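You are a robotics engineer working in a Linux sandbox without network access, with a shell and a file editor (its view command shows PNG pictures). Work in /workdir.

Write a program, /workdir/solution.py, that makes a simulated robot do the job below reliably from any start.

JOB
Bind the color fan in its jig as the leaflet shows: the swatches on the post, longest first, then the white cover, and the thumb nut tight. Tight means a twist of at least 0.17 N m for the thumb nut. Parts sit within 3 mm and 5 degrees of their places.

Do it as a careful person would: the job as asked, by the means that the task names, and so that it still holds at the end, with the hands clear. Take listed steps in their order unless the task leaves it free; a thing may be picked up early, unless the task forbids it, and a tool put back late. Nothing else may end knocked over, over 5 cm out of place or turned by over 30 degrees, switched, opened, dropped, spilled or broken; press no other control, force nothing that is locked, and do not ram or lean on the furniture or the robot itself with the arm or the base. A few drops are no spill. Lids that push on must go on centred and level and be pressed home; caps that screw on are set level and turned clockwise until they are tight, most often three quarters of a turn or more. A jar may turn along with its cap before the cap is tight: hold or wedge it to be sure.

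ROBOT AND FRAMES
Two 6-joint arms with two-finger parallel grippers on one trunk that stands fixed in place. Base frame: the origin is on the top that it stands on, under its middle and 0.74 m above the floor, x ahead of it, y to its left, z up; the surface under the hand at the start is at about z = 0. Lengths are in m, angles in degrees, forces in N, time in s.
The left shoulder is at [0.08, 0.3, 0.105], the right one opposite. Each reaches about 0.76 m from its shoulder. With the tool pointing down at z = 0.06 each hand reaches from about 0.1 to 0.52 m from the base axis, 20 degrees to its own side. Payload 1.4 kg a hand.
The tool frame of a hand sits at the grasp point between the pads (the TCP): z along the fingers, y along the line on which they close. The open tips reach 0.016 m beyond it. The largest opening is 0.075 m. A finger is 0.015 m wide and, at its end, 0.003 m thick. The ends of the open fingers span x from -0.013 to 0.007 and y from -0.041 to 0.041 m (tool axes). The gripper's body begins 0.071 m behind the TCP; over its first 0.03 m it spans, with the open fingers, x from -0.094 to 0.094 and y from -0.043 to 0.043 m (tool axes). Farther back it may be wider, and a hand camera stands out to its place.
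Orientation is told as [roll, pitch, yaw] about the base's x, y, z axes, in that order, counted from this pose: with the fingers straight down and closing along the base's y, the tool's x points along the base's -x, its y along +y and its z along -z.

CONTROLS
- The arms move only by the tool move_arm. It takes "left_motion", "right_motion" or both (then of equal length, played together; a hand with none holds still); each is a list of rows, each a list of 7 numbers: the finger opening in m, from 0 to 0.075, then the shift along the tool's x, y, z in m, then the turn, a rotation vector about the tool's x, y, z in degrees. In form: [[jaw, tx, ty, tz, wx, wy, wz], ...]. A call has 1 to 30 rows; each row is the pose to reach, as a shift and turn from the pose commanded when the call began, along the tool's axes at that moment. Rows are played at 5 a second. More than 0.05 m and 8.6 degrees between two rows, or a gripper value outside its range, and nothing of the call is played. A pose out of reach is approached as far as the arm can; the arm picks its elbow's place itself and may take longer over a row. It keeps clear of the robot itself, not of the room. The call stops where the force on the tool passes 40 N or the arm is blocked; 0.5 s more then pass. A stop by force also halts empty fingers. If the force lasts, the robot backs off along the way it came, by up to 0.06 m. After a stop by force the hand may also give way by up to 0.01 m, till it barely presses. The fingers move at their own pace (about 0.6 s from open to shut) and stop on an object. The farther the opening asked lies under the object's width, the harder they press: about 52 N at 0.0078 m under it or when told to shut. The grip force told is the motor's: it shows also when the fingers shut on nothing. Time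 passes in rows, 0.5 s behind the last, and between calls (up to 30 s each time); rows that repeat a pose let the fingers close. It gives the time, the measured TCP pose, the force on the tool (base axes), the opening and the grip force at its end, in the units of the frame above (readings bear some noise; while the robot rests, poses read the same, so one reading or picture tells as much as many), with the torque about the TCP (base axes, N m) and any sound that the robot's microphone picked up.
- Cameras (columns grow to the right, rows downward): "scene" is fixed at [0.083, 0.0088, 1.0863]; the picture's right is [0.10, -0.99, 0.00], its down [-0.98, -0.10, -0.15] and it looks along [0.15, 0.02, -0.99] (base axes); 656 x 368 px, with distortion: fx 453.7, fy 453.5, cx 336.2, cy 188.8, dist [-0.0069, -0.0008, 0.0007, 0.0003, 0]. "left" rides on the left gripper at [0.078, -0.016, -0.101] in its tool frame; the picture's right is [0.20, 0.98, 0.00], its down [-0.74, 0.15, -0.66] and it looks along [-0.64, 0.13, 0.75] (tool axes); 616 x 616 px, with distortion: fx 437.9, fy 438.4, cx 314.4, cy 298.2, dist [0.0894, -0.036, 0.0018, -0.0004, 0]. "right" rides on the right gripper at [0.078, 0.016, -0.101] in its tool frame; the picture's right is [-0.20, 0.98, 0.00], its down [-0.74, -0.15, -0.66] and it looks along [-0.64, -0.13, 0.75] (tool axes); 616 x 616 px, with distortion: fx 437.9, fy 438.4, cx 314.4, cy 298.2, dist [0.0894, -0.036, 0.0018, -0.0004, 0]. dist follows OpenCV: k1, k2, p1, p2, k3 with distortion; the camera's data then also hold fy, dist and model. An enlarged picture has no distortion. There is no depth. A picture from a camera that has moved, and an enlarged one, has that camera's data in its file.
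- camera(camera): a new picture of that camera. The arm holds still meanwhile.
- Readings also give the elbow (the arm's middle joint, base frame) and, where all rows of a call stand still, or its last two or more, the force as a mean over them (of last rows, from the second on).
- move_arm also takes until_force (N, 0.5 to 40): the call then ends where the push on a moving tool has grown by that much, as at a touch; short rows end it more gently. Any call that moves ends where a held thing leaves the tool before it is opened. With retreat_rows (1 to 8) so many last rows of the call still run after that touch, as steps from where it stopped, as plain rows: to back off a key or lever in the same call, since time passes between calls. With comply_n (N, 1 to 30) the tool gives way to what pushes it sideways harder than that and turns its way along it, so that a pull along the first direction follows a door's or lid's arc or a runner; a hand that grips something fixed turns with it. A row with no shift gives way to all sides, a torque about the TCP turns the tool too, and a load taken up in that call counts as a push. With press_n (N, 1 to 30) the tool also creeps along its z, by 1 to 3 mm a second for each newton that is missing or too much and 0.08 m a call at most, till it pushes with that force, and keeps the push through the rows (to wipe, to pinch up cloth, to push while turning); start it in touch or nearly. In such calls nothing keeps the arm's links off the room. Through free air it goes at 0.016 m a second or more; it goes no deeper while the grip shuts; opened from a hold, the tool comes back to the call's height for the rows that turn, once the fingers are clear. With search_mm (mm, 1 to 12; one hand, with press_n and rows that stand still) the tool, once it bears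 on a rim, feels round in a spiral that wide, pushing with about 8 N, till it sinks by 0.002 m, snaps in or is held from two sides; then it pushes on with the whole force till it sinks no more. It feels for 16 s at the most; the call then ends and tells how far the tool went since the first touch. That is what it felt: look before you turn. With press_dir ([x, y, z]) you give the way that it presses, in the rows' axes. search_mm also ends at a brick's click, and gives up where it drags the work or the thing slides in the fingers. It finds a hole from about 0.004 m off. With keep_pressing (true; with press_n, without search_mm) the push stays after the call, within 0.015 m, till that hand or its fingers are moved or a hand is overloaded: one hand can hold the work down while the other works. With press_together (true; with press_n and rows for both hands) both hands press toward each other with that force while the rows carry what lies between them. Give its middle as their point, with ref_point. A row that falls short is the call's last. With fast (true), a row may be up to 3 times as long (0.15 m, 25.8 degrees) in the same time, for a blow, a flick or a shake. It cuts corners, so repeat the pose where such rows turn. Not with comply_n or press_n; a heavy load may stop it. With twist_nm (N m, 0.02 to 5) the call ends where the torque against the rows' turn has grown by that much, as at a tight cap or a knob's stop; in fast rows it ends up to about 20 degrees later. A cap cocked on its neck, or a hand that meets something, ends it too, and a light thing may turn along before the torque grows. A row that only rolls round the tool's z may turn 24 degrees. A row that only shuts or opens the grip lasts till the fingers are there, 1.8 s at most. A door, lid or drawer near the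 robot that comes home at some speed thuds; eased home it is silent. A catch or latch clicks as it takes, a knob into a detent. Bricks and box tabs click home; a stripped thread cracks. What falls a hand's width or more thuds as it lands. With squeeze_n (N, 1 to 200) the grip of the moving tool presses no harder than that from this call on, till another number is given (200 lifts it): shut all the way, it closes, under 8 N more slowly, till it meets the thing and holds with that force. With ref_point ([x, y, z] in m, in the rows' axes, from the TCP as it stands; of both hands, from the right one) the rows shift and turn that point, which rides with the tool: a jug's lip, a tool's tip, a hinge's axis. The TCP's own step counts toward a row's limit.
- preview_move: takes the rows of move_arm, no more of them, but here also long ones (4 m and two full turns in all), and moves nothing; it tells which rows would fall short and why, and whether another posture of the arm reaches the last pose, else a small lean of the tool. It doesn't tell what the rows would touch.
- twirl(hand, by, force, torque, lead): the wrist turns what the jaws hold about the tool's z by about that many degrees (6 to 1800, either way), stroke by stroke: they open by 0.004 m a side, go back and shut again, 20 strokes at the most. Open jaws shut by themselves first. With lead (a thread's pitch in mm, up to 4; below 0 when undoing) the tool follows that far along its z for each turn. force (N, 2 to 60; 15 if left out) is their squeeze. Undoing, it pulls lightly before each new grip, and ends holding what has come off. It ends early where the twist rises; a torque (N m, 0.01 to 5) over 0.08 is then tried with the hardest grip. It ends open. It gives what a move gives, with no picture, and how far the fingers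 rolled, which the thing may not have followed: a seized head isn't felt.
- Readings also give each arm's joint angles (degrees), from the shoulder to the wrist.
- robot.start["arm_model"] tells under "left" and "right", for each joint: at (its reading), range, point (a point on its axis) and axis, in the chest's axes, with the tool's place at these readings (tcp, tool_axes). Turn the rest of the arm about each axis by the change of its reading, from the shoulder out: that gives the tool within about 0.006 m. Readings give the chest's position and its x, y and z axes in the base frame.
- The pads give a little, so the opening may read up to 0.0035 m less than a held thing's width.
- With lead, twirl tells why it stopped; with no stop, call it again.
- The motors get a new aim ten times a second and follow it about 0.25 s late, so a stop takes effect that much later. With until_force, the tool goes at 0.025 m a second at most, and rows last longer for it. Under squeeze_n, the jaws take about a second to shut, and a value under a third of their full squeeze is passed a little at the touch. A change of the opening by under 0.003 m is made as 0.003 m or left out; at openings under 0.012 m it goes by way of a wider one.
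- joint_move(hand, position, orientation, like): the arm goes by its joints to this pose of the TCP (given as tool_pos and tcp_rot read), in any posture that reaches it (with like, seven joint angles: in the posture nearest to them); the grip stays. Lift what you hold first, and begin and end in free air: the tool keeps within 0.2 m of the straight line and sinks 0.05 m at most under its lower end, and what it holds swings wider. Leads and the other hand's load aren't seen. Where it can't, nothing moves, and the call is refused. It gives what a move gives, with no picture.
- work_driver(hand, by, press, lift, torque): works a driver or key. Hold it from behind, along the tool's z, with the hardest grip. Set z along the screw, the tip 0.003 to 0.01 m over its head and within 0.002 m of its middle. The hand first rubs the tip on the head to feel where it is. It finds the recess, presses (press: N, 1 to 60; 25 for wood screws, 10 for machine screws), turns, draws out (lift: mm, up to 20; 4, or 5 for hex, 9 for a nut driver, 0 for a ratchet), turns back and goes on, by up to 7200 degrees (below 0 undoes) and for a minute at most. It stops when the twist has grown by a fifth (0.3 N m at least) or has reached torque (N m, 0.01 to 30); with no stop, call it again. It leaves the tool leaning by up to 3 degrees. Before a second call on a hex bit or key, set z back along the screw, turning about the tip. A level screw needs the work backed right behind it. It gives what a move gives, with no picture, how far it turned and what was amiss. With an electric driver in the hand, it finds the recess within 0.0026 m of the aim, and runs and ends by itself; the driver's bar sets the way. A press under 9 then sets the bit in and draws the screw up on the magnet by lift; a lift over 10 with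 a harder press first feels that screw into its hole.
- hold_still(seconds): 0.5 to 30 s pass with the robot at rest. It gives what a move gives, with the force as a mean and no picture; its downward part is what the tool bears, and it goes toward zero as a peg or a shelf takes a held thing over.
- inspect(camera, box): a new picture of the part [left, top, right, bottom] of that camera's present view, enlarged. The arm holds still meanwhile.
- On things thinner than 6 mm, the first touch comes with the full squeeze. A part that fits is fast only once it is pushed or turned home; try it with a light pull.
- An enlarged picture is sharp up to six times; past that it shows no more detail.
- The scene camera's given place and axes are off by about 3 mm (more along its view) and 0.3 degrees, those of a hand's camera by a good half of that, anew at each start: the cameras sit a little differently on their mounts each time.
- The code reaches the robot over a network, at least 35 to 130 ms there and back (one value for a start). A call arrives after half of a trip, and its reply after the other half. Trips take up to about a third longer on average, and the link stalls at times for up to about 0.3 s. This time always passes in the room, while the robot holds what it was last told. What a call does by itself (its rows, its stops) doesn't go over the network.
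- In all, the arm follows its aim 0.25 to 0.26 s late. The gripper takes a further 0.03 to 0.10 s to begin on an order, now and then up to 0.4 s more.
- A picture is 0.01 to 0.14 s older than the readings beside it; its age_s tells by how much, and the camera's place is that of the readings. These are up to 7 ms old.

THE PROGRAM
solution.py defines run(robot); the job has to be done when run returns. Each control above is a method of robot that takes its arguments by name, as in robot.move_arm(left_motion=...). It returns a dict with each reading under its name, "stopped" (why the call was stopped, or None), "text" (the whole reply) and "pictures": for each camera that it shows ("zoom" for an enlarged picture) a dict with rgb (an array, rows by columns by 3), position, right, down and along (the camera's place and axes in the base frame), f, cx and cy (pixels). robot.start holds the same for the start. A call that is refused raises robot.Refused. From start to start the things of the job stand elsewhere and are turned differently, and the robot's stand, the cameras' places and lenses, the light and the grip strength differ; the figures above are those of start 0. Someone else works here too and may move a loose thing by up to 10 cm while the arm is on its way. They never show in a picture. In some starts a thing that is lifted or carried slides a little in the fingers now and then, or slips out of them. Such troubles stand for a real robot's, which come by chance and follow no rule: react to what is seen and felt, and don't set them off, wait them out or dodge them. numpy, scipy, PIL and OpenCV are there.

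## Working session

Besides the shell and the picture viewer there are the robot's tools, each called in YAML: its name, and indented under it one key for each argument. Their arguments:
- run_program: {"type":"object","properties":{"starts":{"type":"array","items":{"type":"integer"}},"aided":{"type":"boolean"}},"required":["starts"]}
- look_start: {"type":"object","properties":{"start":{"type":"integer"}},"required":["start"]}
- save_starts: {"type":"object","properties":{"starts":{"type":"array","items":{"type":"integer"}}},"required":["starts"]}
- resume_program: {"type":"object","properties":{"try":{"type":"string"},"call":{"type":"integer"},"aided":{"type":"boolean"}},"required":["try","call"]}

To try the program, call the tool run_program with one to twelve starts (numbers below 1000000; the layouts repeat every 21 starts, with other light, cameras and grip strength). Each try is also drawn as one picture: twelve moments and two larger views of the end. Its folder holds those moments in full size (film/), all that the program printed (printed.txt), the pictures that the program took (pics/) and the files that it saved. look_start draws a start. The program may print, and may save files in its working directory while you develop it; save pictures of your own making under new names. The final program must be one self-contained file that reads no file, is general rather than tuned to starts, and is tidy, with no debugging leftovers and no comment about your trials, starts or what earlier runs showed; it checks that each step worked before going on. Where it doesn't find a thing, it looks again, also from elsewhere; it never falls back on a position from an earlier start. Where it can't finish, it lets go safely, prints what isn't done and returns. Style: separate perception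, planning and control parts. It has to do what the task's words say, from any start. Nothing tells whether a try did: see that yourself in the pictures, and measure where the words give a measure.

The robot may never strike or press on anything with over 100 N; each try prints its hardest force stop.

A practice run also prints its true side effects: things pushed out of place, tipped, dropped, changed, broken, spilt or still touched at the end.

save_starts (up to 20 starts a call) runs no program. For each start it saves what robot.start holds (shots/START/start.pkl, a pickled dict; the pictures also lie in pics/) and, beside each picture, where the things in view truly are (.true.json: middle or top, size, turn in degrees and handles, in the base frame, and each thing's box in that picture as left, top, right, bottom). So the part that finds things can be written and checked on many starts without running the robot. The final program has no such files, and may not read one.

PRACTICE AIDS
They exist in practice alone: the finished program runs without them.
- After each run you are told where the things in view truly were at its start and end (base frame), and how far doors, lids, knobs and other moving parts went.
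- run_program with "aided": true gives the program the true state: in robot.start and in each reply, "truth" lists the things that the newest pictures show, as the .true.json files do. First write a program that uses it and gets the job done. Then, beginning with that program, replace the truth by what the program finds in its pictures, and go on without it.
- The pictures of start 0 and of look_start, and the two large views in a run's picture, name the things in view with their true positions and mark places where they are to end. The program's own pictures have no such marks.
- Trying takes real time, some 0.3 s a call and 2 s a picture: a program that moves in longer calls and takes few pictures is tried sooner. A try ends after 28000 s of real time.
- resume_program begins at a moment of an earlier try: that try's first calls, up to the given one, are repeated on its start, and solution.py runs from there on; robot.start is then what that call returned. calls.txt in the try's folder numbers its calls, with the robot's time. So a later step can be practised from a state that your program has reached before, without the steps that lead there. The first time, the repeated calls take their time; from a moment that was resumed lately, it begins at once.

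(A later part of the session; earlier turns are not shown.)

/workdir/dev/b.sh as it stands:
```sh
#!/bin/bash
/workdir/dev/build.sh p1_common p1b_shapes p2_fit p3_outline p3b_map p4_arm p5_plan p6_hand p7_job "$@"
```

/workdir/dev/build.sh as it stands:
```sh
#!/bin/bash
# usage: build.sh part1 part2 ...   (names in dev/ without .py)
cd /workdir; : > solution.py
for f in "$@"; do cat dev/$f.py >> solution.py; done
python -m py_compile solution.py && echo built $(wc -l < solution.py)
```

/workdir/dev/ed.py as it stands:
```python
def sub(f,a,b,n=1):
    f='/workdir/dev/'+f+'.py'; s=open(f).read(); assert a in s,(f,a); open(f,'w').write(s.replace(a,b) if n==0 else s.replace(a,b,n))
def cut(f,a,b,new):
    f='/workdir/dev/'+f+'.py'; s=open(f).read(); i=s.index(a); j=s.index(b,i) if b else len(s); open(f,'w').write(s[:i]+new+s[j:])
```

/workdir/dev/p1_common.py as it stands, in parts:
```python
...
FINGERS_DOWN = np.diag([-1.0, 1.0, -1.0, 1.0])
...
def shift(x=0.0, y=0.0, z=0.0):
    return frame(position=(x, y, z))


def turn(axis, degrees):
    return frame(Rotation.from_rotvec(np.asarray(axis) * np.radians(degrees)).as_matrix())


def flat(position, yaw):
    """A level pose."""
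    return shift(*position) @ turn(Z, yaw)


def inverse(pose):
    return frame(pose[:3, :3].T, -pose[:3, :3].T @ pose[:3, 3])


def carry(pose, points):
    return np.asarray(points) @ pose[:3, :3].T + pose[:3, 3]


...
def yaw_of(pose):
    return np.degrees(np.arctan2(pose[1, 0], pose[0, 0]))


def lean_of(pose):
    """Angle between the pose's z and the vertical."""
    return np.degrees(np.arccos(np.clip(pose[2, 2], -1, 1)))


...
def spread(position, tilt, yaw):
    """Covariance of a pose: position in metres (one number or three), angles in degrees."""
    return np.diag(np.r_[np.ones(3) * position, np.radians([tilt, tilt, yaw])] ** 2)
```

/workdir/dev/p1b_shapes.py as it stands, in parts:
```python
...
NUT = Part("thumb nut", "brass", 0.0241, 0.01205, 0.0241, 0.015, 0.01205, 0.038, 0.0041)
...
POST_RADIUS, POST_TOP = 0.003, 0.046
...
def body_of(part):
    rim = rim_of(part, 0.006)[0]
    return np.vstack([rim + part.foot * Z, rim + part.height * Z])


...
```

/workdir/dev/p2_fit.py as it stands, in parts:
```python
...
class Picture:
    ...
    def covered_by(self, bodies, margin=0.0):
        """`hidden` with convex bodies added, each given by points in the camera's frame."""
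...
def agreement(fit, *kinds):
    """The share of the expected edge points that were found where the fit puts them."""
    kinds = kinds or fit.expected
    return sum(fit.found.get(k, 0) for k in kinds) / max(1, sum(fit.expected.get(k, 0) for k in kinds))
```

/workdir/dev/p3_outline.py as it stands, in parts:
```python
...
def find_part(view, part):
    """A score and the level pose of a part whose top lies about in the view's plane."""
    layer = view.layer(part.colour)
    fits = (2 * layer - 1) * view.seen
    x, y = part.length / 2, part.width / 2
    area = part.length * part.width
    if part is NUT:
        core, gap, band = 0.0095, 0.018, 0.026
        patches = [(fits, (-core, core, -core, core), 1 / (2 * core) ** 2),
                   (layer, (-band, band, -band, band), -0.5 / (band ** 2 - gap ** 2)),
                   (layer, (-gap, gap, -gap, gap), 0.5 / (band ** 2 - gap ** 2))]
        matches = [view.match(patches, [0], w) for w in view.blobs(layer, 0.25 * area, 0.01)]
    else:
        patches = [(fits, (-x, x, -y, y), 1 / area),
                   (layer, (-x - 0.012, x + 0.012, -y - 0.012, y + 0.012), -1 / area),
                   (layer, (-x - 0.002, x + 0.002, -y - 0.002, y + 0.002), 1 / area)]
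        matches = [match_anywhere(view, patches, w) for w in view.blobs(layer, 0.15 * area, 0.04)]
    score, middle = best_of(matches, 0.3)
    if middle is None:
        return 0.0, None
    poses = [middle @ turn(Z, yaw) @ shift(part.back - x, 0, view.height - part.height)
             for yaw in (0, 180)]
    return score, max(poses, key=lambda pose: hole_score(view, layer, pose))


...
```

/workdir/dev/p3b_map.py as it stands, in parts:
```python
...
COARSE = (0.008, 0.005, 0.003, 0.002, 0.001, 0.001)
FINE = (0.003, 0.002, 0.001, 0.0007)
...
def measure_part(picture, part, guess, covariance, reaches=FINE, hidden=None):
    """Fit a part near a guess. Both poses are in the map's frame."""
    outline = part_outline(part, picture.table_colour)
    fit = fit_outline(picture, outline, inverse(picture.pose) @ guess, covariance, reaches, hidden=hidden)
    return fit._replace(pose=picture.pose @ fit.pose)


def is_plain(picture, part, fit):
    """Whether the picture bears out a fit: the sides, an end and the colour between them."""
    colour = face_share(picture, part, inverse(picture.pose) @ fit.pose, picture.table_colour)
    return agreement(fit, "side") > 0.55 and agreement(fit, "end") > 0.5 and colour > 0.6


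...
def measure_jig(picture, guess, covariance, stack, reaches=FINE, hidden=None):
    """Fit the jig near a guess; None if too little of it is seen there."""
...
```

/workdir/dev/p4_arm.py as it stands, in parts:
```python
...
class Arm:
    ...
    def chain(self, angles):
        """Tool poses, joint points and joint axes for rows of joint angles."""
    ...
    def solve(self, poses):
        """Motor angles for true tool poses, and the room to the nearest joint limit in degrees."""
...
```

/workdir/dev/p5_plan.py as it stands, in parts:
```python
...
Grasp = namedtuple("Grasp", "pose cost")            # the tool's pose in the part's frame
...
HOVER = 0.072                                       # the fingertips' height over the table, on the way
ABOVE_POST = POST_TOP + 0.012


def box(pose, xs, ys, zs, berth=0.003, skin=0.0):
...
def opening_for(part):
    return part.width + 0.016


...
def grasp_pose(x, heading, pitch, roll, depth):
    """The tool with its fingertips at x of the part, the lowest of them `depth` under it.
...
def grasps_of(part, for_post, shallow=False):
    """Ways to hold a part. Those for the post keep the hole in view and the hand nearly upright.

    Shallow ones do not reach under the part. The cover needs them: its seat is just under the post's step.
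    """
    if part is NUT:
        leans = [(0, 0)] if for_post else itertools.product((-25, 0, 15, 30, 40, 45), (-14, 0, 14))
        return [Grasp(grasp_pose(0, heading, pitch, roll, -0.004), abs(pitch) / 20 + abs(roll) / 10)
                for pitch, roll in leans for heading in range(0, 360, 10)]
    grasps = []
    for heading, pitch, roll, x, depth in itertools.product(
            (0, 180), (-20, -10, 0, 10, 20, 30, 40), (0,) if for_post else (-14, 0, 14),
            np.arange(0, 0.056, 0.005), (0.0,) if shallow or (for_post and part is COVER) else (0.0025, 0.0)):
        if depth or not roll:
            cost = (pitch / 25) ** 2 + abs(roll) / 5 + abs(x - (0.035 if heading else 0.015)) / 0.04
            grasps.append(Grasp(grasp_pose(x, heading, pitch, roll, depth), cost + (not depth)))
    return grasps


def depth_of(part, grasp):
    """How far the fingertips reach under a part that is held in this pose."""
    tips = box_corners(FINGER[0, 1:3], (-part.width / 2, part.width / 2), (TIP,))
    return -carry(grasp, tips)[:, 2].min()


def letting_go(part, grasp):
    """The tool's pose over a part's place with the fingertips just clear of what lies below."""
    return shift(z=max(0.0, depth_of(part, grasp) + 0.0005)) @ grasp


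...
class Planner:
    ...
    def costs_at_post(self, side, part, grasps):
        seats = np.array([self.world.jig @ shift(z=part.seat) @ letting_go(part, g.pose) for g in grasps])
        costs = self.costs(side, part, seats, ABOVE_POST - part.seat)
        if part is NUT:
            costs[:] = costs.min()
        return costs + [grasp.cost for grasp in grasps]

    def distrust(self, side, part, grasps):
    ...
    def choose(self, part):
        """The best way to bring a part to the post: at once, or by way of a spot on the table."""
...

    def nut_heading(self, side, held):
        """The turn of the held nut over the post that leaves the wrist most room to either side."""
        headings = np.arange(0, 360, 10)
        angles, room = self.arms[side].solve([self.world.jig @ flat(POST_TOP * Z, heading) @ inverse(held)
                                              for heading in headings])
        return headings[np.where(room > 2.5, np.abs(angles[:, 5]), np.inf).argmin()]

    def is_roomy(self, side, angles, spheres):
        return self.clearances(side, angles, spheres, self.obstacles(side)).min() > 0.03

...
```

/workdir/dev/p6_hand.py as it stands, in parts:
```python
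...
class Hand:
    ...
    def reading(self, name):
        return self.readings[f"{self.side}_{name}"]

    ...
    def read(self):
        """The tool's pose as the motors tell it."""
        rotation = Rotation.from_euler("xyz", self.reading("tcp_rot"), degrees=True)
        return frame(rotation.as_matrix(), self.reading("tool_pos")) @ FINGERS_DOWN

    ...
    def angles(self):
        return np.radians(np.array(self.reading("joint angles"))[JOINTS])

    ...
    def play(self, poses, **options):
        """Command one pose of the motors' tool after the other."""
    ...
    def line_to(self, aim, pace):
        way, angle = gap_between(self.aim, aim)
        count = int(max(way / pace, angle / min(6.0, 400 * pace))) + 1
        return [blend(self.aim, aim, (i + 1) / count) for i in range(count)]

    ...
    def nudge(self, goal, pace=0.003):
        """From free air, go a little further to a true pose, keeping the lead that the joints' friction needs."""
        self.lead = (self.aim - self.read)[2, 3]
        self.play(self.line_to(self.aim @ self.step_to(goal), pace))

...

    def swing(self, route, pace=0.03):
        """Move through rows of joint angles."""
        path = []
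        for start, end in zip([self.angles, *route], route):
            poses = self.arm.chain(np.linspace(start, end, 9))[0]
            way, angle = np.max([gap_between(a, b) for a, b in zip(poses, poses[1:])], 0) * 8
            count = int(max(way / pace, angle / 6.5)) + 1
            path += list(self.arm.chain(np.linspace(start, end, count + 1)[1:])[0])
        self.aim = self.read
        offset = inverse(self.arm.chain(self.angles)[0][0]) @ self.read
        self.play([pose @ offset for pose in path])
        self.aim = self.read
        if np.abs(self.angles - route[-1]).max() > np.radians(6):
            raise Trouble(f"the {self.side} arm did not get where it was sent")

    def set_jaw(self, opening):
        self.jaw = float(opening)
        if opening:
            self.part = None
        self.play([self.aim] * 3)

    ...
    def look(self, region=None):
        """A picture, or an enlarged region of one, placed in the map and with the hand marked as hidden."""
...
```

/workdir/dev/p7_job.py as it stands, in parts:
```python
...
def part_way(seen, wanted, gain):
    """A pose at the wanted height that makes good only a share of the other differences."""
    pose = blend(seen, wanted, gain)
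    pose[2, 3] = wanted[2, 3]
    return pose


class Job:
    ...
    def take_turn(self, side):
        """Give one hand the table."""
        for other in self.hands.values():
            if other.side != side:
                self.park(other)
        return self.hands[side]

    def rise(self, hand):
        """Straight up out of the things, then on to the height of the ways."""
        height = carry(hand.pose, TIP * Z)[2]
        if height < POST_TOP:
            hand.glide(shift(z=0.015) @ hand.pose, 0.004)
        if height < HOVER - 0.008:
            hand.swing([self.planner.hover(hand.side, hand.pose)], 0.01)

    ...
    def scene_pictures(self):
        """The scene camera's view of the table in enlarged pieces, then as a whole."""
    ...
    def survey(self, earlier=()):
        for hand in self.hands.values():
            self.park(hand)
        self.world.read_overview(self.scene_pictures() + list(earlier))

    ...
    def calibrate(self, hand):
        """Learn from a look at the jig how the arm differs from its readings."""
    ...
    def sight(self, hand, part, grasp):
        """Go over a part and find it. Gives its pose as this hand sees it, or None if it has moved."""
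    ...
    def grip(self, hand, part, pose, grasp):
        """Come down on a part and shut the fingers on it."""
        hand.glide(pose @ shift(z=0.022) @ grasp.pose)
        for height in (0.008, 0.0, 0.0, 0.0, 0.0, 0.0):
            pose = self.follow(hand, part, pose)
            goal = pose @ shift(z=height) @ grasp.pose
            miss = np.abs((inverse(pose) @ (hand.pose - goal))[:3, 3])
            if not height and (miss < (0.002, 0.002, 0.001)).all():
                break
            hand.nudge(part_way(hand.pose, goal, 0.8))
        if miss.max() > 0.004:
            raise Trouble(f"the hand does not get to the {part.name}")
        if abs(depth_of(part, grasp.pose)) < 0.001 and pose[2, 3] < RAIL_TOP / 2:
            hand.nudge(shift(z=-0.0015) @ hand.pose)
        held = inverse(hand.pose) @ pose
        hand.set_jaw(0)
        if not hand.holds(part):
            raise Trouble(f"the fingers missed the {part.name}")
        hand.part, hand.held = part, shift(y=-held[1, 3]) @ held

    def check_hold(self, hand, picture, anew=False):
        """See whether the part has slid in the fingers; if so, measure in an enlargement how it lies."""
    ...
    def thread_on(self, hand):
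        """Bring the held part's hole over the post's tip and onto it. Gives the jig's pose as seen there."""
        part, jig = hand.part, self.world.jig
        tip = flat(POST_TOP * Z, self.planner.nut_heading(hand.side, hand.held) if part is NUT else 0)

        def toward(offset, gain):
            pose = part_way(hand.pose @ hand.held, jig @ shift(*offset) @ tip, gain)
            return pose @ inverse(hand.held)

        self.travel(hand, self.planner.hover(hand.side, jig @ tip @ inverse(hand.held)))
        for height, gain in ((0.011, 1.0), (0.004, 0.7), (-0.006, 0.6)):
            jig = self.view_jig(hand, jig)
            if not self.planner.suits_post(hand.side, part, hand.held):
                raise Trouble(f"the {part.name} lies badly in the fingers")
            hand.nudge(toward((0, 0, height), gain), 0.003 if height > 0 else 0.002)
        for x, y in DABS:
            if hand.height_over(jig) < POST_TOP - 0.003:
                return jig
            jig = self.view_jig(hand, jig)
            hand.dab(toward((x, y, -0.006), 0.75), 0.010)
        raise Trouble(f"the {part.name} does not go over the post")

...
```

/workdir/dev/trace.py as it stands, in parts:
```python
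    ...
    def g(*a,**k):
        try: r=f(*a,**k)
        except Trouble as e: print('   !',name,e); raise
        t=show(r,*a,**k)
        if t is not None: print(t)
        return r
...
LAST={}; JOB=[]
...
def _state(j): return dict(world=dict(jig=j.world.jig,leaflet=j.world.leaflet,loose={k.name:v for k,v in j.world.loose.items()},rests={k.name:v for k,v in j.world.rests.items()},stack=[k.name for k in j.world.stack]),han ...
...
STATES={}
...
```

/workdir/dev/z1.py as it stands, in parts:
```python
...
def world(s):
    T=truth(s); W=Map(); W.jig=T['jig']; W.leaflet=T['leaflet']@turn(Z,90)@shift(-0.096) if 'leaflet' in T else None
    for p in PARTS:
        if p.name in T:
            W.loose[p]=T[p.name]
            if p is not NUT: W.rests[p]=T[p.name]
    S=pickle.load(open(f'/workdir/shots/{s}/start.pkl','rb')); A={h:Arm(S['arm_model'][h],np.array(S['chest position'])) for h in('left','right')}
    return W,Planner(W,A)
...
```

```bash
cd /workdir/dev; cat > /tmp/ed2.py <<'E'
exec(open('/workdir/dev/ed.py').read())
sub('p3b_map','''    return agreement(fit, "side") > 0.55 and agreement(fit, "end") > 0.5 and colour > 0.6''','''    if part is NUT:
        return agreement(fit) > 0.65 and colour > 0.6
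    return agreement(fit, "side") > 0.55 and agreement(fit, "end") > 0.5 and colour > 0.6''')
sub('p5_plan','''        return [Grasp(grasp_pose(0, heading, pitch, roll, -0.004), abs(pitch) / 20 + abs(roll) / 10)''','''        return [Grasp(grasp_pose(0, heading, pitch, roll, -part.foot), abs(pitch) / 20 + abs(roll) / 10)''')
sub('p5_plan','''def depth_of(part, grasp):''','''NUT_GRASP = grasp_pose(0, 0, 0, 0, -NUT.foot)


def depth_of(part, grasp):''')
cut('p5_plan','    def nut_heading(self, side, held):','    def is_roomy','''    def nut_stroke(self, side):
        """The longest clockwise stroke of a hand at the nut on the post: its first heading and its angle."""
        headings = np.arange(360, 0, -10)
        tools = np.array([self.world.jig @ flat(NUT.seat * Z, heading) @ NUT_GRASP for heading in headings])
        free = np.tile(self.costs(side, NUT, tools, ABOVE_POST - NUT.seat) < 1.5, 2)
        counts = [np.argmin(free[first:]) for first in range(len(headings))]
        angle = 10 * (max(counts) - 1)
        spare = max(0, angle - LONGEST_STROKE)
        return headings[np.argmax(counts)] - spare / 2, angle - spare

''')
sub('p5_plan','''ABOVE_POST = POST_TOP + 0.012
''','''ABOVE_POST = POST_TOP + 0.012
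LONGEST_STROKE = 180
''')
sub('p5_plan','''        seats = np.array([self.world.jig @ shift(z=part.seat) @ letting_go(part, g.pose) for g in grasps])
        costs = self.costs(side, part, seats, ABOVE_POST - part.seat)
        if part is NUT:
            costs[:] = costs.min()
        return costs + [grasp.cost for grasp in grasps]
''','''        costs = np.array([grasp.cost for grasp in grasps])
        if part is NUT:
            angle = self.nut_stroke(side)[1]
            return costs + (LONGEST_STROKE / angle if angle >= 60 else np.inf)
        seats = np.array([self.world.jig @ shift(z=part.seat) @ letting_go(part, g.pose) for g in grasps])
        return costs + self.costs(side, part, seats, ABOVE_POST - part.seat)
''')
sub('p6_hand','''    def swing(self, route, pace=0.03):''','''    def orbit(self, centre, degrees, sink=0.0, pace=7.5, **options):
        """Turn clockwise about the upright axis through a point, sinking on the way."""
        shares = np.linspace(0, 1, int(abs(degrees) / pace) + 2)
        goals = [shift(*centre) @ flat(-share * sink * Z, -share * degrees) @ shift(*-centre) @ self.pose
                 for share in shares]
        poses = self.arm.chain(self.arm.solve(goals)[0])[0]
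        self.play(list(self.aim @ inverse(poses[0]) @ poses[1:]), **options)

    def swing(self, route, pace=0.03):''')
sub('p7_job','''        held = inverse(hand.pose) @ pose
''','''        held = inverse(hand.pose) @ pose
        if part is NUT:
            held = held @ turn(Z, -yaw_of(NUT_GRASP @ held))
''')
sub('p7_job','self.planner.nut_heading(hand.side, hand.held) if part is NUT','self.planner.nut_stroke(hand.side)[0] if part is NUT')
E
python /tmp/ed2.py
cat > e8.py <<'E'

DABS=DABS[:2]
def _nut(j,h,jig,tag):
    p=h.look(); g=jig@shift(z=0.043) if h.part is None else h.pose@h.held
    f=measure_part(p,NUT,g,spread(0.004,4,1),COARSE)
    hid=p.covered_by([carry(inverse(p.pose)@f.pose,body_of(NUT))],0.001)
    J=measure_jig(p,jig,spread(0.003,1,1),j.world.stack,(0.005,*FINE),hid)
    if J is not None: jig=J.pose
    n=inverse(jig)@f.pose
    print('#%d'%j.robot.n,tag,'nut',(n[:3,3]*1e3).round(1),'l%.1f'%lean_of(n),'%.2f'%agreement(f),'intool',(carry(inverse(h.pose),f.pose[:3,3])*1e3).round(1),'l%.1f'%lean_of(inverse(jig)@h.pose@FINGERS_DOWN),'jig',J and (((inverse(j.world.jig)@jig)[:3,3]*1e3).round(1).tolist(),round(agreement(J),2)),'F',h.reading('force'),'T',h.reading('wrist_torque')[2],'j6 %.0f'%np.degrees(h.angles[5]))
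    return jig,f
def _work(j):
    j.survey(j.scene_pictures()); plan=j.planner.choose(NUT); h=j.take_turn(plan.side); j.calibrate(h)
    pose=j.sight(h,NUT,plan.grasp); j.grip(h,NUT,pose,plan.grasp); j.rise(h); j.check_hold(h,h.look(),True)
    try: j.thread_on(h)
    except Trouble: pass
    jig=LAST['J']; STATES[j.robot.n]=dict(_state(j),jig=jig,aim=h.aim,side=h.side); print('STATE',j.robot.n)
    first,sweep=j.planner.nut_stroke(h.side); print(first,sweep)
    jig,f=_nut(j,h,jig,'placed')
    h.play(h.line_to(shift(z=-0.004)@h.aim,0.002)); jig,f=_nut(j,h,jig,'pressed')
    for k in range(7):
        try: h.orbit(f.pose[:3,3],sweep,0.0005,twist_nm=0.2)
        except Trouble as e: print('  stop',e)
        jig,f=_nut(j,h,jig,'turned %d'%k)
        h.set_jaw(opening_for(NUT)); jig,f=_nut(j,h,jig,'  opened')
        if agreement(f)<0.6: break
        back=(first-yaw_of(inverse(jig)@h.pose@inverse(NUT_GRASP))+60)%360-60
        h.orbit(f.pose[:3,3],-back,pace=15,fast=True); jig,f=_nut(j,h,jig,'  back')
        goal=flat(f.pose[:3,3],yaw_of(jig)+first)@NUT_GRASP
        h.nudge(part_way(h.pose,goal,0.8)); jig,f=_nut(j,h,jig,'  centred')
        held=inverse(h.pose)@f.pose; h.set_jaw(0); h.part,h.held=NUT,shift(y=-held[1,3])@held
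        h.play(h.line_to(shift(z=-0.002)@h.aim,0.002))
Job.work=_work
E
./b.sh dbg trace e8; python z1.py 0 2 4 5 2>&1 | grep -i nut
```

```text
built 1869
```

```bash
cd /workdir/dev; cat z1.py | head -30; python z1.py 2 4 2>&1 | tail -20
```

```text
exec(open('/workdir/dev/y6.py').read().split('if __name')[0])
for f in('p3b_map','p4_arm','p5_plan'): exec(open(f'/workdir/dev/{f}.py').read())
import time
def desc(g):
    R=g.pose; tip=carry(R,TIP*Z); head=np.degrees(np.arctan2(-R[1,1]*0+R[0,1],R[1,1])); 
    return 'x%3.0f h%4.0f p%3.0f r%3.0f d%.1f'%(tip[0]*1e3,head,-np.degrees(np.arcsin(R[2,0])),np.degrees(np.arcsin(R[2,1])),depth_of(SWATCHES[0],R)*1e3)
def world(s):
    T=truth(s); W=Map(); W.jig=T['jig']; W.leaflet=T['leaflet']@turn(Z,90)@shift(-0.096) if 'leaflet' in T else None
    for p in PARTS:
        if p.name in T:
            W.loose[p]=T[p.name]
            if p is not NUT: W.rests[p]=T[p.name]
    S=pickle.load(open(f'/workdir/shots/{s}/start.pkl','rb')); A={h:Arm(S['arm_model'][h],np.array(S['chest position'])) for h in('left','right')}
    return W,Planner(W,A)
if __name__=='__main__':
  for s in map(int,sys.argv[1:]):
    W,P=world(s); o='%2d'%s; t0=time.time()
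    for p in PARTS:
        if p not in W.loose: o+=' | ?'; W.stack.append(p); continue
        o+=' |'
        for k in range(2):
            pl=P.choose(p)
            if pl is None: o+=' NONE'; break
            o+=' '+pl.side[0]+' '+desc(pl.grasp)
            if pl.spot is None: break
            o+=' -> (%.2f %.2f %d)'%(*pl.spot[:2,3],yaw_of(pl.spot)); W.loose[p]=pl.spot
        del W.loose[p]; W.stack.append(p)
    print(o.replace(' r  0','').replace(' r -0','').replace(' d2.5','').replace('  ',' '),'%.0fs'%(time.time()-t0),flush=True)
 2 | r x 20 h-180 p -0 | l x 15 h  0 p 10 | l x 10 h  0 p 10 | r x 35 h-180 p -0 | l x 25 h  0 p 10 | NONE | r x 0 h 80 p -0 d-4.1 14s
 4 | r x 20 h-180 p -0 | r x 50 h-180 p 20 | l x 40 h  0 p -0 | r x 35 h-180 p -0 | r x 40 h-180 p 20 | r x 35 h-180 p -0 d-0.0 | r x 0 h -60 p -0 d-4.1 2s
```

run_program:
  starts: [2,4,0]

```text
start 2: the program ran to its end; ended at 31 s after 21 calls; force stops 0; side effects: none; picture: runs/019_start2/film.png
truly, at the start (base frame, m): red swatch middle [0.224, -0.334, 0.014], turned -111.0 degrees; orange swatch middle [0.313, 0.153, 0.014], turned -94.0 degrees; yellow swatch middle [0.178, 0.162, 0.014], turned -94.0 degrees; green swatch middle [0.288, -0.358, 0.014], turned -111.0 degrees; blue swatch middle [0.245, 0.158, 0.014], turned -94.0 degrees; fan front cover middle [0.161, -0.31, 0.014], turned -111.0 degrees; thumb nut middle [0.459, -0.017, 0.008], turned 5.0 degrees; drying rest middle [0.224, -0.334, 0.006], turned -111.0 degrees; drying rest middle [0.245, 0.158, 0.006], turned -94.0 degrees; fan back cover middle [0.318, -0.1, 0.028], turned -90.0 degrees; fan leaflet middle [0.616, -0.053, 0.133], turned -98.0 degrees
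truly, at the end (base frame, m): red swatch middle [0.224, -0.334, 0.014], turned -111.0 degrees; orange swatch middle [0.313, 0.153, 0.014], turned -94.0 degrees; yellow swatch middle [0.178, 0.162, 0.014], turned -94.0 degrees; green swatch middle [0.288, -0.358, 0.014], turned -111.0 degrees; blue swatch middle [0.245, 0.158, 0.014], turned -94.0 degrees; fan front cover middle [0.161, -0.31, 0.014], turned -111.0 degrees; thumb nut middle [0.494, 0.049, 0.008], turned 7.0 degrees; fan leaflet middle [0.616, -0.053, 0.133], turned -98.0 degrees; fan back cover middle [0.318, -0.1, 0.028], turned -90.0 degrees; drying rest middle [0.245, 0.158, 0.006], turned -94.0 degrees; drying rest middle [0.224, -0.334, 0.006], turned -111.0 degrees
    raise Trouble(f"the {part.name} is not where it was a moment ago")
<run_path>.Trouble: the thumb nut is not where it was a moment ago
real time 90

start 4: the program ran to its end; ended at 42 s after 36 calls; force stops 0; side effects: cf nut is still touched; picture: runs/019_start4/film.png
truly, at the start (base frame, m): red swatch middle [0.296, -0.379, 0.014], turned -92.0 degrees; orange swatch middle [0.219, 0.166, 0.014], turned -60.0 degrees; yellow swatch middle [0.101, 0.099, 0.014], turned -60.0 degrees; green swatch middle [0.364, -0.382, 0.014], turned -92.0 degrees; blue swatch middle [0.16, 0.132, 0.014], turned -60.0 degrees; fan front cover middle [0.228, -0.377, 0.014], turned -92.0 degrees; thumb nut middle [0.115, -0.146, 0.008], turned -82.0 degrees; drying rest middle [0.296, -0.379, 0.006], turned -92.0 degrees; fan back cover middle [0.268, -0.1, 0.028], turned -90.0 degrees; fan leaflet middle [0.562, -0.035, 0.133], turned -103.0 degrees; drying rest middle [0.16, 0.132, 0.006], turned -60.0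 degrees
truly, at the end (base frame, m): red swatch middle [0.296, -0.379, 0.014], turned -92.0 degrees; orange swatch middle [0.219, 0.166, 0.014], turned -60.0 degrees; yellow swatch middle [0.101, 0.099, 0.014], turned -60.0 degrees; green swatch middle [0.364, -0.382, 0.014], turned -92.0 degrees; blue swatch middle [0.16, 0.132, 0.014], turned -60.0 degrees; thumb nut middle [0.269, -0.023, 0.074], turned 58.0 degrees; fan back cover middle [0.268, -0.1, 0.028], turned -90.0 degrees; drying rest middle [0.16, 0.132, 0.006], turned -60.0 degrees; fan leaflet middle [0.562, -0.035, 0.133], turned -103.0 degrees; drying rest middle [0.296, -0.379, 0.006], turned -92.0 degrees
        ~~~~^^^^^
KeyError: 'J'
real time 137

start 0: the program ran to its end; ended at 130 s after 100 calls; force stops 0; side effects: none; picture: runs/019_start0/film.png
truly, at the start (base frame, m): red swatch middle [0.441, -0.379, 0.014], turned -95.0 degrees; orange swatch middle [0.342, 0.127, 0.014], turned -81.0 degrees; yellow swatch middle [0.207, 0.106, 0.014], turned -81.0 degrees; green swatch middle [0.509, -0.385, 0.014], turned -95.0 degrees; blue swatch middle [0.274, 0.116, 0.014], turned -81.0 degrees; fan front cover middle [0.374, -0.373, 0.014], turned -95.0 degrees; thumb nut middle [0.456, -0.057, 0.008], turned 171.0 degrees; drying rest middle [0.441, -0.379, 0.006], turned -95.0 degrees; fan back cover middle [0.318, -0.1, 0.028], turned -90.0 degrees; drying rest middle [0.274, 0.116, 0.006], turned -81.0 degrees; fan leaflet middle [0.602, -0.032, 0.133], turned -93.0 degrees
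truly, at the end (base frame, m): red swatch middle [0.441, -0.379, 0.014], turned -95.0 degrees; orange swatch middle [0.342, 0.127, 0.014], turned -81.0 degrees; yellow swatch middle [0.207, 0.106, 0.014], turned -81.0 degrees; green swatch middle [0.509, -0.385, 0.014], turned -95.0 degrees; blue swatch middle [0.274, 0.116, 0.014], turned -81.0 degrees; fan front cover middle [0.374, -0.373, 0.014], turned -95.0 degrees; thumb nut middle [0.326, -0.033, 0.052], turned -162.0 degrees; fan back cover middle [0.316, -0.107, 0.032], turned -97.0 degrees; drying rest middle [0.274, 0.116, 0.006], turned -81.0 degrees; fan leaflet middle [0.602, -0.032, 0.133], turned -93.0 degrees; drying rest middle [0.441, -0.379, 0.006], turned -95.0 degrees
#98 turned 5 nut [ 5.6  6.7 47.4] l0.1 1.00 intool [ 4.   0.2 19.6] l0.9 jig ([-0.6, -0.9, -0.9], 0.85) F [2.0, 2.1, 0.5] T 0.12 j6 81
#100   opened nut [-0.7  2.  39.2] l2.9 0.11 intool [11.7  1.4 27.5] l1.0 jig ([-0.5, -1.0, -1.0], 0.86) F [1.3, 1.3, 0.4] T 0.03 j6 81
real time 546
```

```bash
cd /workdir; cut -c1-220 runs/019_start0/log.txt; tail -22 runs/019_start4/log.txt | cut -c1-200; tail -22 runs/019_start2/log.txt | head -8 | cut -c1-200
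```

```text
overview 10 pics jig (313 -31 0.0 y-90.0 l0.0) leaflet (504 -32 0.0 y-2.4 l0.0) red(445 -317 12.0 y-95.0 l0.0) orange(327 180 12.0 y-81.0 l0.0) yellow(194 152 12.0 y-81.0 l0.0) green(511 -344 12.0 y-95.0 l0.0) blue(263 1
#12 PLAN thumb nut right x0 h-110 p-0 r0 d-4.1 
 calibrated right p0 0.96 en 77/77 pi 28/32 po 67/73 si 88/88 [ -3.70   6.02   0.26 | -2.06  0.71  0.26]
 locate p1 (450 -64 2.4 y-0.0 l1.0) 0.96 br 16/16 en 32/36 ho 24/24 si 20/20
 follow (450 -63 0.4 y0.0 l0.4) tips [ 0.5 -0.6 24.8] p2 1.00 br 19/19 en 36/36 ho 24/24 si 20/20
 follow (450 -63 -0.1 y0.0 l0.4) tips [ 0.8 -0.4 13.4] p3 0.94 br 19/19 en 36/36 ho 18/24 si 20/20
 follow (449 -62 -0.5 y0.0 l0.6) tips [ 0.3 -0.8  2.8] p4 0.93 br 19/19 en 36/36 ho 17/24 si 20/20
 follow (449 -62 -0.1 y0.0 l0.8) tips [ 0.4 -0.6  3.9] p5 0.93 br 19/19 en 36/36 ho 17/24 si 20/20
 held [ -0.55   0.35  19.03 depth -3.0 p7 1.00 br 14/14 en 33/33 ho 24/24
 #34 post [  0.49   1.00  68.23 |  0.33  0.43 -135.42] lag [0. 0. 0.] held [-0.6  0.4 19. ] jig [-0.9 -0.5  0.6] | p8 0.97 br 14/14 en 30/30 ho 22/24 | p8 0.99 en 36/36 pi 16/16 po 52/53 si 63/63
 #36 post [  0.40   1.17  60.33 |  0.33  0.59 -134.92] lag [ 0.1 -0.   3. ] held [-0.6  0.4 19. ] jig [-1.2 -1.5  0.3] | p9 0.97 br 14/14 en 29/29 ho 22/24 | p9 0.99 en 36/36 pi 16/16 po 50/51 si 65/65
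 #38 post [ -0.67   0.63  51.28 | -0.01  0.27 -134.92] lag [1.1 0.4 4.5] held [-0.6  0.4 19. ] jig [-0.8 -0.9  0.5] | p10 0.96 br 14/14 en 29/29 ho 21/24 | p10 0.99 en 35/35 pi 16/16 po 46/47 si 63/63
 #40 post [ -0.86   0.87  49.19 | -0.16  1.25 -134.75] lag [ 1.7  0.9 12.7] held [-0.6  0.4 19. ] jig [-0.9 -0.9 -0.3] | p11 0.90 br 14/14 en 29/30 ho 18/24 | p11 0.99 en 36/36 pi 16/16 po 46/47 si 62/62
 #41 dabbed [  1.35  -1.12  49.27 |  0.29 -0.08 -134.73] lag [ 0.6 -0.6 13.7]
 #42 post [  1.36  -1.34  49.11 |  0.27 -0.10 -134.73] lag [ 0.6 -0.6 13.7] held [-0.6  0.4 19. ] jig [-0.9 -0.7 -0.1] | p12 0.97 br 14/14 en 29/30 ho 23/24 | p12 0.99 en 37/37 pi 16/16 po 47/48 si 63/63
 #43 dabbed [  1.18  -1.33  49.18 |  0.42 -0.16 -135.13] lag [-0.3 -1.4 13.7]
STATE 43
225.0 180
#44 placed nut [ 1.1 -1.1 48.7] l1.1 1.00 intool [-0.6  0.1 19.5] l0.7 jig ([-1.0, -0.8, -0.1], 0.99) F [0.2, 0.5, 5.5] T 0.02 j6 -83
#46 pressed nut [ 0.8 -0.9 48.3] l0.9 0.99 intool [-0.9  0.1 19.8] l0.8 jig ([-0.9, -0.8, -0.3], 0.99) F [2.0, 2.5, 7.6] T 0.01 j6 -83
#48 turned 0 nut [-1.1 -1.3 46.6] l0.5 1.00 intool [-0.5  0.1 18.6] l1.1 jig ([-1.5, -1.4, -1.0], 0.96) F [3.4, 2.1, 6.9] T 0.07 j6 83
#50   opened nut [-1.  -1.1 46.3] l1.1 1.00 intool [-0.3 -2.6 13.5] l1.1 jig ([-1.1, -1.3, -1.2], 0.98) F [1.7, 1.5, 2.5] T 0.02 j6 83
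#52   back nut [ 2.3  1.3 45.7] l1.2 0.99 intool [ 2.1 -3.9  4.4] l2.1 jig ([-1.6, -1.9, 0.8], 0.94) F [0.8, 1.4, -0.1] T -0.05 j6 -82
#54   centred nut [ 2.3  1.2 46. ] l1.3 0.99 intool [ 2.2 -1.6 18. ] l0.8 jig ([-0.7, -1.1, 0.9], 0.95) F [-0.3, 1.1, -1.4] T -0.03 j6 -84
#58 turned 1 nut [ 3.1  0.6 49.1] l0.5 1.00 intool [ 2.6  0.2 17.9] l0.7 jig ([-0.5, -0.4, -0.8], 0.93) F [4.6, 3.9, 1.8] T 0.11 j6 82
#60   opened nut [ 2.4 -3.2 47.6] l5.7 0.96 intool [ 5.5 -2.  18.6] l0.8 jig ([-0.5, -0.6, -1.1], 0.93) F [1.0, 2.0, 0.8] T 0.05 j6 82
#62   back nut [ 5.6 -1.1 46.9] l6.3 1.00 intool [ 6.4 -0.5 16.4] l0.3 jig ([-1.8, -1.3, 0.9], 0.96) F [4.5, 5.0, 1.5] T -0.09 j6 -82
#64   centred nut [ 5.6 -1.1 46.9] l6.3 1.00 intool [ 3.2 -1.1 20.4] l0.3 jig ([-0.6, -0.7, 0.4], 0.95) F [-4.2, -5.8, -2.8] T -0.08 j6 -84
#68 turned 2 nut [ 2.9  1.5 49.2] l2.1 1.00 intool [ 3.  -0.2 20.3] l1.3 jig ([-0.3, -0.8, -0.9], 0.87) F [3.5, 1.8, 1.3] T 0.11 j6 82
#70   opened nut [ 1.8 -2.2 47.3] l5.8 0.98 intool [ 6.5 -1.3 22.1] l1.2 jig ([-0.3, -0.8, -1.1], 0.9) F [-0.2, 0.3, 0.5] T 0.06 j6 82
#72   back nut [ 4.9 -0.2 46.5] l6.6 0.99 intool [ 7.7 -1.7 17.5] l1.6 jig ([-2.0, -1.8, 0.8], 0.91) F [5.7, 6.1, 1.1] T 0.02 j6 -82
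#74   centred nut [ 4.8 -0.1 46.5] l6.6 1.00 intool [ 3.8 -0.8 20.2] l0.5 jig ([-0.9, -0.7, 0.8], 0.9) F [3.2, 3.9, 0.4] T -0.05 j6 -84
#78 turned 3 nut [ 2.6  2.9 48.6] l1.6 0.99 intool [ 2.9 -0.1 19.7] l1.3 jig ([-0.1, -0.8, -0.9], 0.87) F [1.8, 2.2, 0.5] T 0.07 j6 82
#80   opened nut [ 1.8 -0.9 46.8] l6.1 0.93 intool [ 6.2 -0.4 20.1] l1.1 jig ([-0.1, -0.9, -0.9], 0.9) F [0.5, 0.7, 0.6] T 0.04 j6 81
#82   back nut [ 4.8  1.1 46.2] l7.0 1.00 intool [ 8.5 -1.1 18.7] l1.5 jig ([-1.2, -2.1, 0.5], 0.9) F [-4.1, -5.3, -1.9] T -0.02 j6 -82
#84   centred nut [ 4.8  1.1 46.1] l6.8 1.00 intool [ 3.7 -0.5 19.2] l0.5 jig ([-0.3, -0.4, 0.7], 0.88) F [2.1, 5.2, 0.8] T -0.02 j6 -84
#88 turned 4 nut [ 4.1  4.2 48. ] l1.2 1.00 intool [ 3.4 -0.  19.3] l1.2 jig ([-0.3, -1.4, -0.7], 0.88) F [-0.2, -0.3, -0.6] T 0.09 j6 82
#90   opened nut [ 4.   4.3 47.8] l0.7 0.99 intool [ 3.6  0.9 19.4] l1.1 jig ([-0.4, -1.1, -1.0], 0.89) F [1.6, 1.6, 0.3] T 0.0 j6 82
#92   back nut [ 7.2  6.5 47.1] l0.4 1.00 intool [ 6.3 -0.6 16.3] l1.8 jig ([-1.7, -1.6, 0.6], 0.87) F [2.8, 2.9, 1.8] T -0.07 j6 -84
#94   centred nut [ 7.2  6.5 47.1] l0.6 0.97 intool [ 4.2 -0.8 19.6] l0.5 jig ([-1.2, -1.3, 0.5], 0.87) F [4.6, 5.1, 1.9] T 0.03 j6 -85
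#98 turned 5 nut [ 5.6  6.7 47.4] l0.1 1.00 intool [ 4.   0.2 19.6] l0.9 jig ([-0.6, -0.9, -0.9], 0.85) F [2.0, 2.1, 0.5] T 0.12 j6 81
#100   opened nut [-0.7  2.  39.2] l2.9 0.11 intool [11.7  1.4 27.5] l1.0 jig ([-0.5, -1.0, -1.0], 0.86) F [1.3, 1.3, 0.4] T 0.03 j6 81
real time 546
overview 14 pics jig (267 -25 0.0 y-90.0 l0.0) leaflet (471 -15 0.0 y-12.6 l0.0) red(300 -314 12.0 y-93.0 l0.0) orange(190 219 12.0 y-60.0 l0.0) yellow(75 146 12.0 y-61.0 l0.0) green(366 -338 12.0 y-9
#16 PLAN thumb nut right x0 h0 p-0 r0 d-4.1 
 calibrated right p0 0.96 en 77/77 pi 28/32 po 64/71 si 87/87 [ -2.66   2.50   0.94 | -1.71  1.16  1.76]
 locate p1 (111 -145 5.1 y-0.0 l0.7) 0.94 br 14/14 en 34/36 ho 24/24 si 16/20
 follow (111 -145 0.5 y0.0 l0.3) tips [ 0.8  0.4 27.2] p2 0.98 br 18/18 en 34/36 ho 24/24 si 20/20
 follow (111 -145 0.0 y0.0 l0.4) tips [ 0.   0.4 12.3] p3 0.99 br 19/19 en 36/36 ho 24/24 si 19/20
 follow (111 -145 -0.1 y0.0 l0.4) tips [-0.2  0.   3.2] p4 1.00 br 19/19 en 36/36 ho 24/24 si 20/20
 held [ -0.43   0.18  19.28 depth -3.1 p6 1.00 br 14/14 en 32/32 ho 24/24
   ! check_hold the thumb nut is not seen in the fingers
   ! view_jig the thumb nut is not seen in the fingers
Traceback (most recent call last):
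  File "solution.py", line 1824, in run
    try: _run(Spy(robot))
         ~~~~^^^^^^^^^^^^
  File "solution.py", line 1723, in run
    Job(robot).work()
    ~~~~~~~~~~~~~~~^^
  File "solution.py", line 1853, in _work
    jig=LAST['J']; STATES[j.robot.n]=dict(_state(j),jig=jig,aim=h.aim,side=h.side); print('STATE',j.robot.n)
        ~~~~^^^^^
KeyError: 'J'
real time 137
 calibrated right p0 0.95 en 77/77 pi 25/32 po 68/75 si 92/92 [ -5.33   4.10   0.61 |  0.15  0.73  3.32]
 locate p1 (457 -17 1.2 y0.0 l0.1) 0.96 br 17/17 en 32/36 ho 24/24 si 20/20
   ! follow the thumb nut is not where it was a moment ago
Traceback (most recent call last):
  File "solution.py", line 1824, in run
    try: _run(Spy(robot))
         ~~~~^^^^^^^^^^^^
  File "solution.py", line 1723, in run
```

```bash
cd /workdir; python - <<'E'
import cv2,numpy as np
L=[(0,11),(0,14),(0,15),(0,16),(0,17),(0,19),(0,20),(0,21),(0,35),(0,36),(4,6),(4,7)]
a=[cv2.imread('/workdir/runs/019_start%d/p%d.png'%(s,n)) for s,n in L]
a=[np.clip((i/255.)**0.8*255,0,255).astype(np.uint8) for i in a]
a=[cv2.resize(i[100:400,170:470],(460,460),interpolation=cv2.INTER_CUBIC) if l!=(4,6) else cv2.resize(i,(460,460)) for i,l in zip(a,L)]
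for i,l in zip(a,L): cv2.putText(i,str(l),(5,20),0,0.7,(0,255,255),2)
cv2.imwrite('/workdir/m.png',np.vstack([np.hstack(a[k:k+4]) for k in (0,4,8)]))
E
sed -n 36,70p runs/019_start0/calls.log | grep -v camera | cut -c1-250
```

```text
 5.8 37 40.4 move_arm r 4x jaw 0 [-0.5, 0.0, 10.3] [-0.2, -0.3, 0.1]  -> [320.9, -29.6, 70.6] [1.4, -1.3, 135.4] F [-0.3, -0.2, -0.8] T [-0.03, -0.02, -0.03] q [52.1, 25.5, 85.4, 70.3, 88.5, -83.3] 23.7 52.3  
 9.4 39 42.4 move_arm r 6x jaw 0 [0.3, 0.2, 11.3] [-0.1, -0.0, 0.1]  -> [321.0, -29.5, 67.6] [0.7, -1.2, 135.5] F [0.8, 1.4, 4.6] T [-0.01, 0.11, 0.01] q [52.2, 25.0, 86.8, 68.7, 88.8, -83.4] 23.7 52.1  
 9.1 41 44.5 move_arm r 7x jaw 0 [-0.1, 0.9, 0.8] [-0.7, -0.2, 0.2]  -> [319.2, -31.5, 67.8] [1.8, -1.3, 135.5] F [1.1, 3.2, 6.8] T [-0.02, 0.04, 0.01] q [52.1, 25.4, 86.2, 70.0, 88.5, -83.5] 23.7 51.5  
 9.3 43 46.6 move_arm r 7x jaw 0 [-0.1, -1.3, -0.2] [0.1, -0.1, 0.2]  -> [319.2, -31.3, 67.9] [1.9, -1.2, 135.1] F [0.2, 0.5, 5.5] T [-0.03, 0.06, 0.02] q [52.1, 25.6, 85.9, 70.2, 88.6, -83.0] 23.7 52.3  
 6.2 45 47.9 move_arm r 3x jaw 0 [0.1, -0.2, 4.0] [0.0, 0.0, 0.0]  -> [319.5, -31.2, 67.6] [1.9, -1.1, 135.1] F [2.0, 2.5, 7.6] T [-0.03, 0.03, 0.01] q [52.1, 25.6, 85.9, 70.1, 88.6, -83.0] 23.7 52.0  
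25.1 47 53.7 move_arm r 25x jaw 0 [-2.8, 0.6, -2.1] [-2.0, -1.4, 180.0] {'twist_nm': 0.2} -> [317.0, -27.6, 66.6] [-0.5, 2.9, -44.5] F [3.4, 2.1, 6.9] T [-0.19, 0.06, 0.07] q [38.7, 24.7, 88.3, 67.8, 87.2, 83.2] 24.1 52.4  
 5.6 49 55.2 move_arm r 3x jaw 40 [0.0, 0.0, 0.0] [0.0, 0.0, 0.0]  -> [319.3, -26.2, 61.1] [-0.5, 2.9, -44.7] F [1.7, 1.5, 2.5] T [-0.05, 0.05, 0.02] q [38.6, 25.5, 88.4, 66.9, 87.1, 83.3] 40.0 0.0  
 9.8 51 58.4 move_arm r 12x jaw 40 [-1.6, -4.8, 2.6] [3.7, 3.0, -179.9] {'fast': True} -> [315.8, -32.7, 51.0] [3.6, -0.8, 134.8] F [0.8, 1.4, -0.1] T [0.03, 0.02, -0.05] q [52.5, 27.2, 87.7, 68.6, 88.8, -82.3] 40.0 0.1  
 5.9 53 60.4 move_arm r 6x jaw 40 [1.4, -2.1, -15.6] [1.6, -0.6, -0.7]  -> [318.0, -32.0, 64.6] [2.0, -1.1, 135.9] F [-0.3, 1.1, -1.4] T [-0.02, 0.03, -0.03] q [52.2, 25.5, 86.9, 69.5, 88.7, -83.7] 40.0 0.0  
 4.6 55 61.9 move_arm r 3x jaw 0 [0.0, 0.0, 0.0] [0.0, 0.0, 0.0]  -> [318.7, -31.8, 65.3] [2.1, -1.4, 135.8] F [-0.3, 0.3, -0.6] T [0.0, -0.03, -0.03] q [52.1, 25.5, 86.7, 69.7, 88.4, -83.8] 23.7 51.8  
 3.1 56 62.8 move_arm r 2x jaw 0 [0.1, -0.1, 2.0] [0.0, 0.0, 0.0]  -> [318.3, -30.3, 65.0] [1.8, -1.4, 136.0] F [2.0, 3.1, 0.2] T [-0.07, 0.02, 0.05] q [52.2, 25.5, 86.7, 69.5, 88.4, -83.8] 23.7 52.1  
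27.7 57 68.8 move_arm r 25x jaw 0 [5.1, 0.1, -2.3] [-1.1, -1.2, 180.0] {'twist_nm': 0.2} -> [321.6, -34.7, 68.6] [-0.9, 1.8, -43.8] F [4.6, 3.9, 1.8] T [-0.16, -0.08, 0.11] q [38.0, 24.9, 87.4, 68.9, 88.4, 81.8] 23.7 51.5  
 4.3 59 70.4 move_arm r 3x jaw 40 [0.0, 0.0, 0.0] [0.0, 0.0, 0.0]  -> [321.3, -34.4, 67.6] [-0.9, 1.9, -43.8] F [1.0, 2.0, 0.8] T [-0.1, 0.04, 0.05] q [38.0, 24.9, 87.5, 68.7, 88.3, 81.7] 40.0 0.0  
 8.7 61 73.5 move_arm r 12x jaw 40 [9.5, -3.5, 3.0] [0.4, 1.7, -178.9] {'fast': True} -> [313.4, -30.5, 64.1] [1.9, -1.7, 134.6] F [4.5, 5.0, 1.5] T [-0.01, 0.08, -0.09] q [52.7, 25.1, 87.5, 69.1, 88.0, -82.0] 40.0 0.1  
 4.0 63 74.8 move_arm r 3x jaw 40 [4.9, -0.2, -3.7] [0.2, 0.1, -0.8]  -> [315.8, -34.3, 67.5] [1.9, -1.6, 135.6] F [-4.2, -5.8, -2.8] T [0.06, -0.01, -0.08] q [52.0, 24.5, 87.6, 69.7, 88.2, -83.6] 40.0 0.1  
 4.8 65 76.4 move_arm r 3x jaw 0 [0.0, 0.0, 0.0] [0.0, 0.0, 0.0]  -> [315.9, -34.4, 68.3] [1.9, -1.6, 135.6] F [-0.5, -0.3, 0.1] T [0.02, -0.04, -0.04] q [52.0, 24.5, 87.4, 69.8, 88.2, -83.6] 24.1 51.8  
 4.5 66 77.3 move_arm r 2x jaw 0 [0.1, -0.1, 2.0] [0.0, 0.0, 0.0]  -> [316.0, -34.3, 68.0] [1.9, -1.6, 135.6] F [-0.5, -0.6, -0.1] T [0.03, -0.03, -0.04] q [52.0, 24.5, 87.4, 69.8, 88.2, -83.6] 24.1 51.8  
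30.8 67 83.3 move_arm r 25x jaw 0 [4.7, -1.4, -2.3] [-0.5, -1.5, 180.0] {'twist_nm': 0.2} -> [322.4, -34.8, 70.9] [-0.1, 1.9, -43.9] F [3.5, 1.8, 1.3] T [0.01, -0.07, 0.11] q [37.8, 24.2, 87.9, 68.3, 88.1, 81.7] 24.1 52.1  
 4.6 69 84.8 move_arm r 3x jaw 40 [0.0, 0.0, 0.0] [0.0, 0.0, 0.0]  -> [322.1, -35.2, 70.6] [-0.3, 1.9, -44.1] F [-0.2, 0.3, 0.5] T [0.04, -0.01, 0.06] q [37.7, 24.2, 87.9, 68.5, 88.1, 81.8] 40.0 0.0  
```

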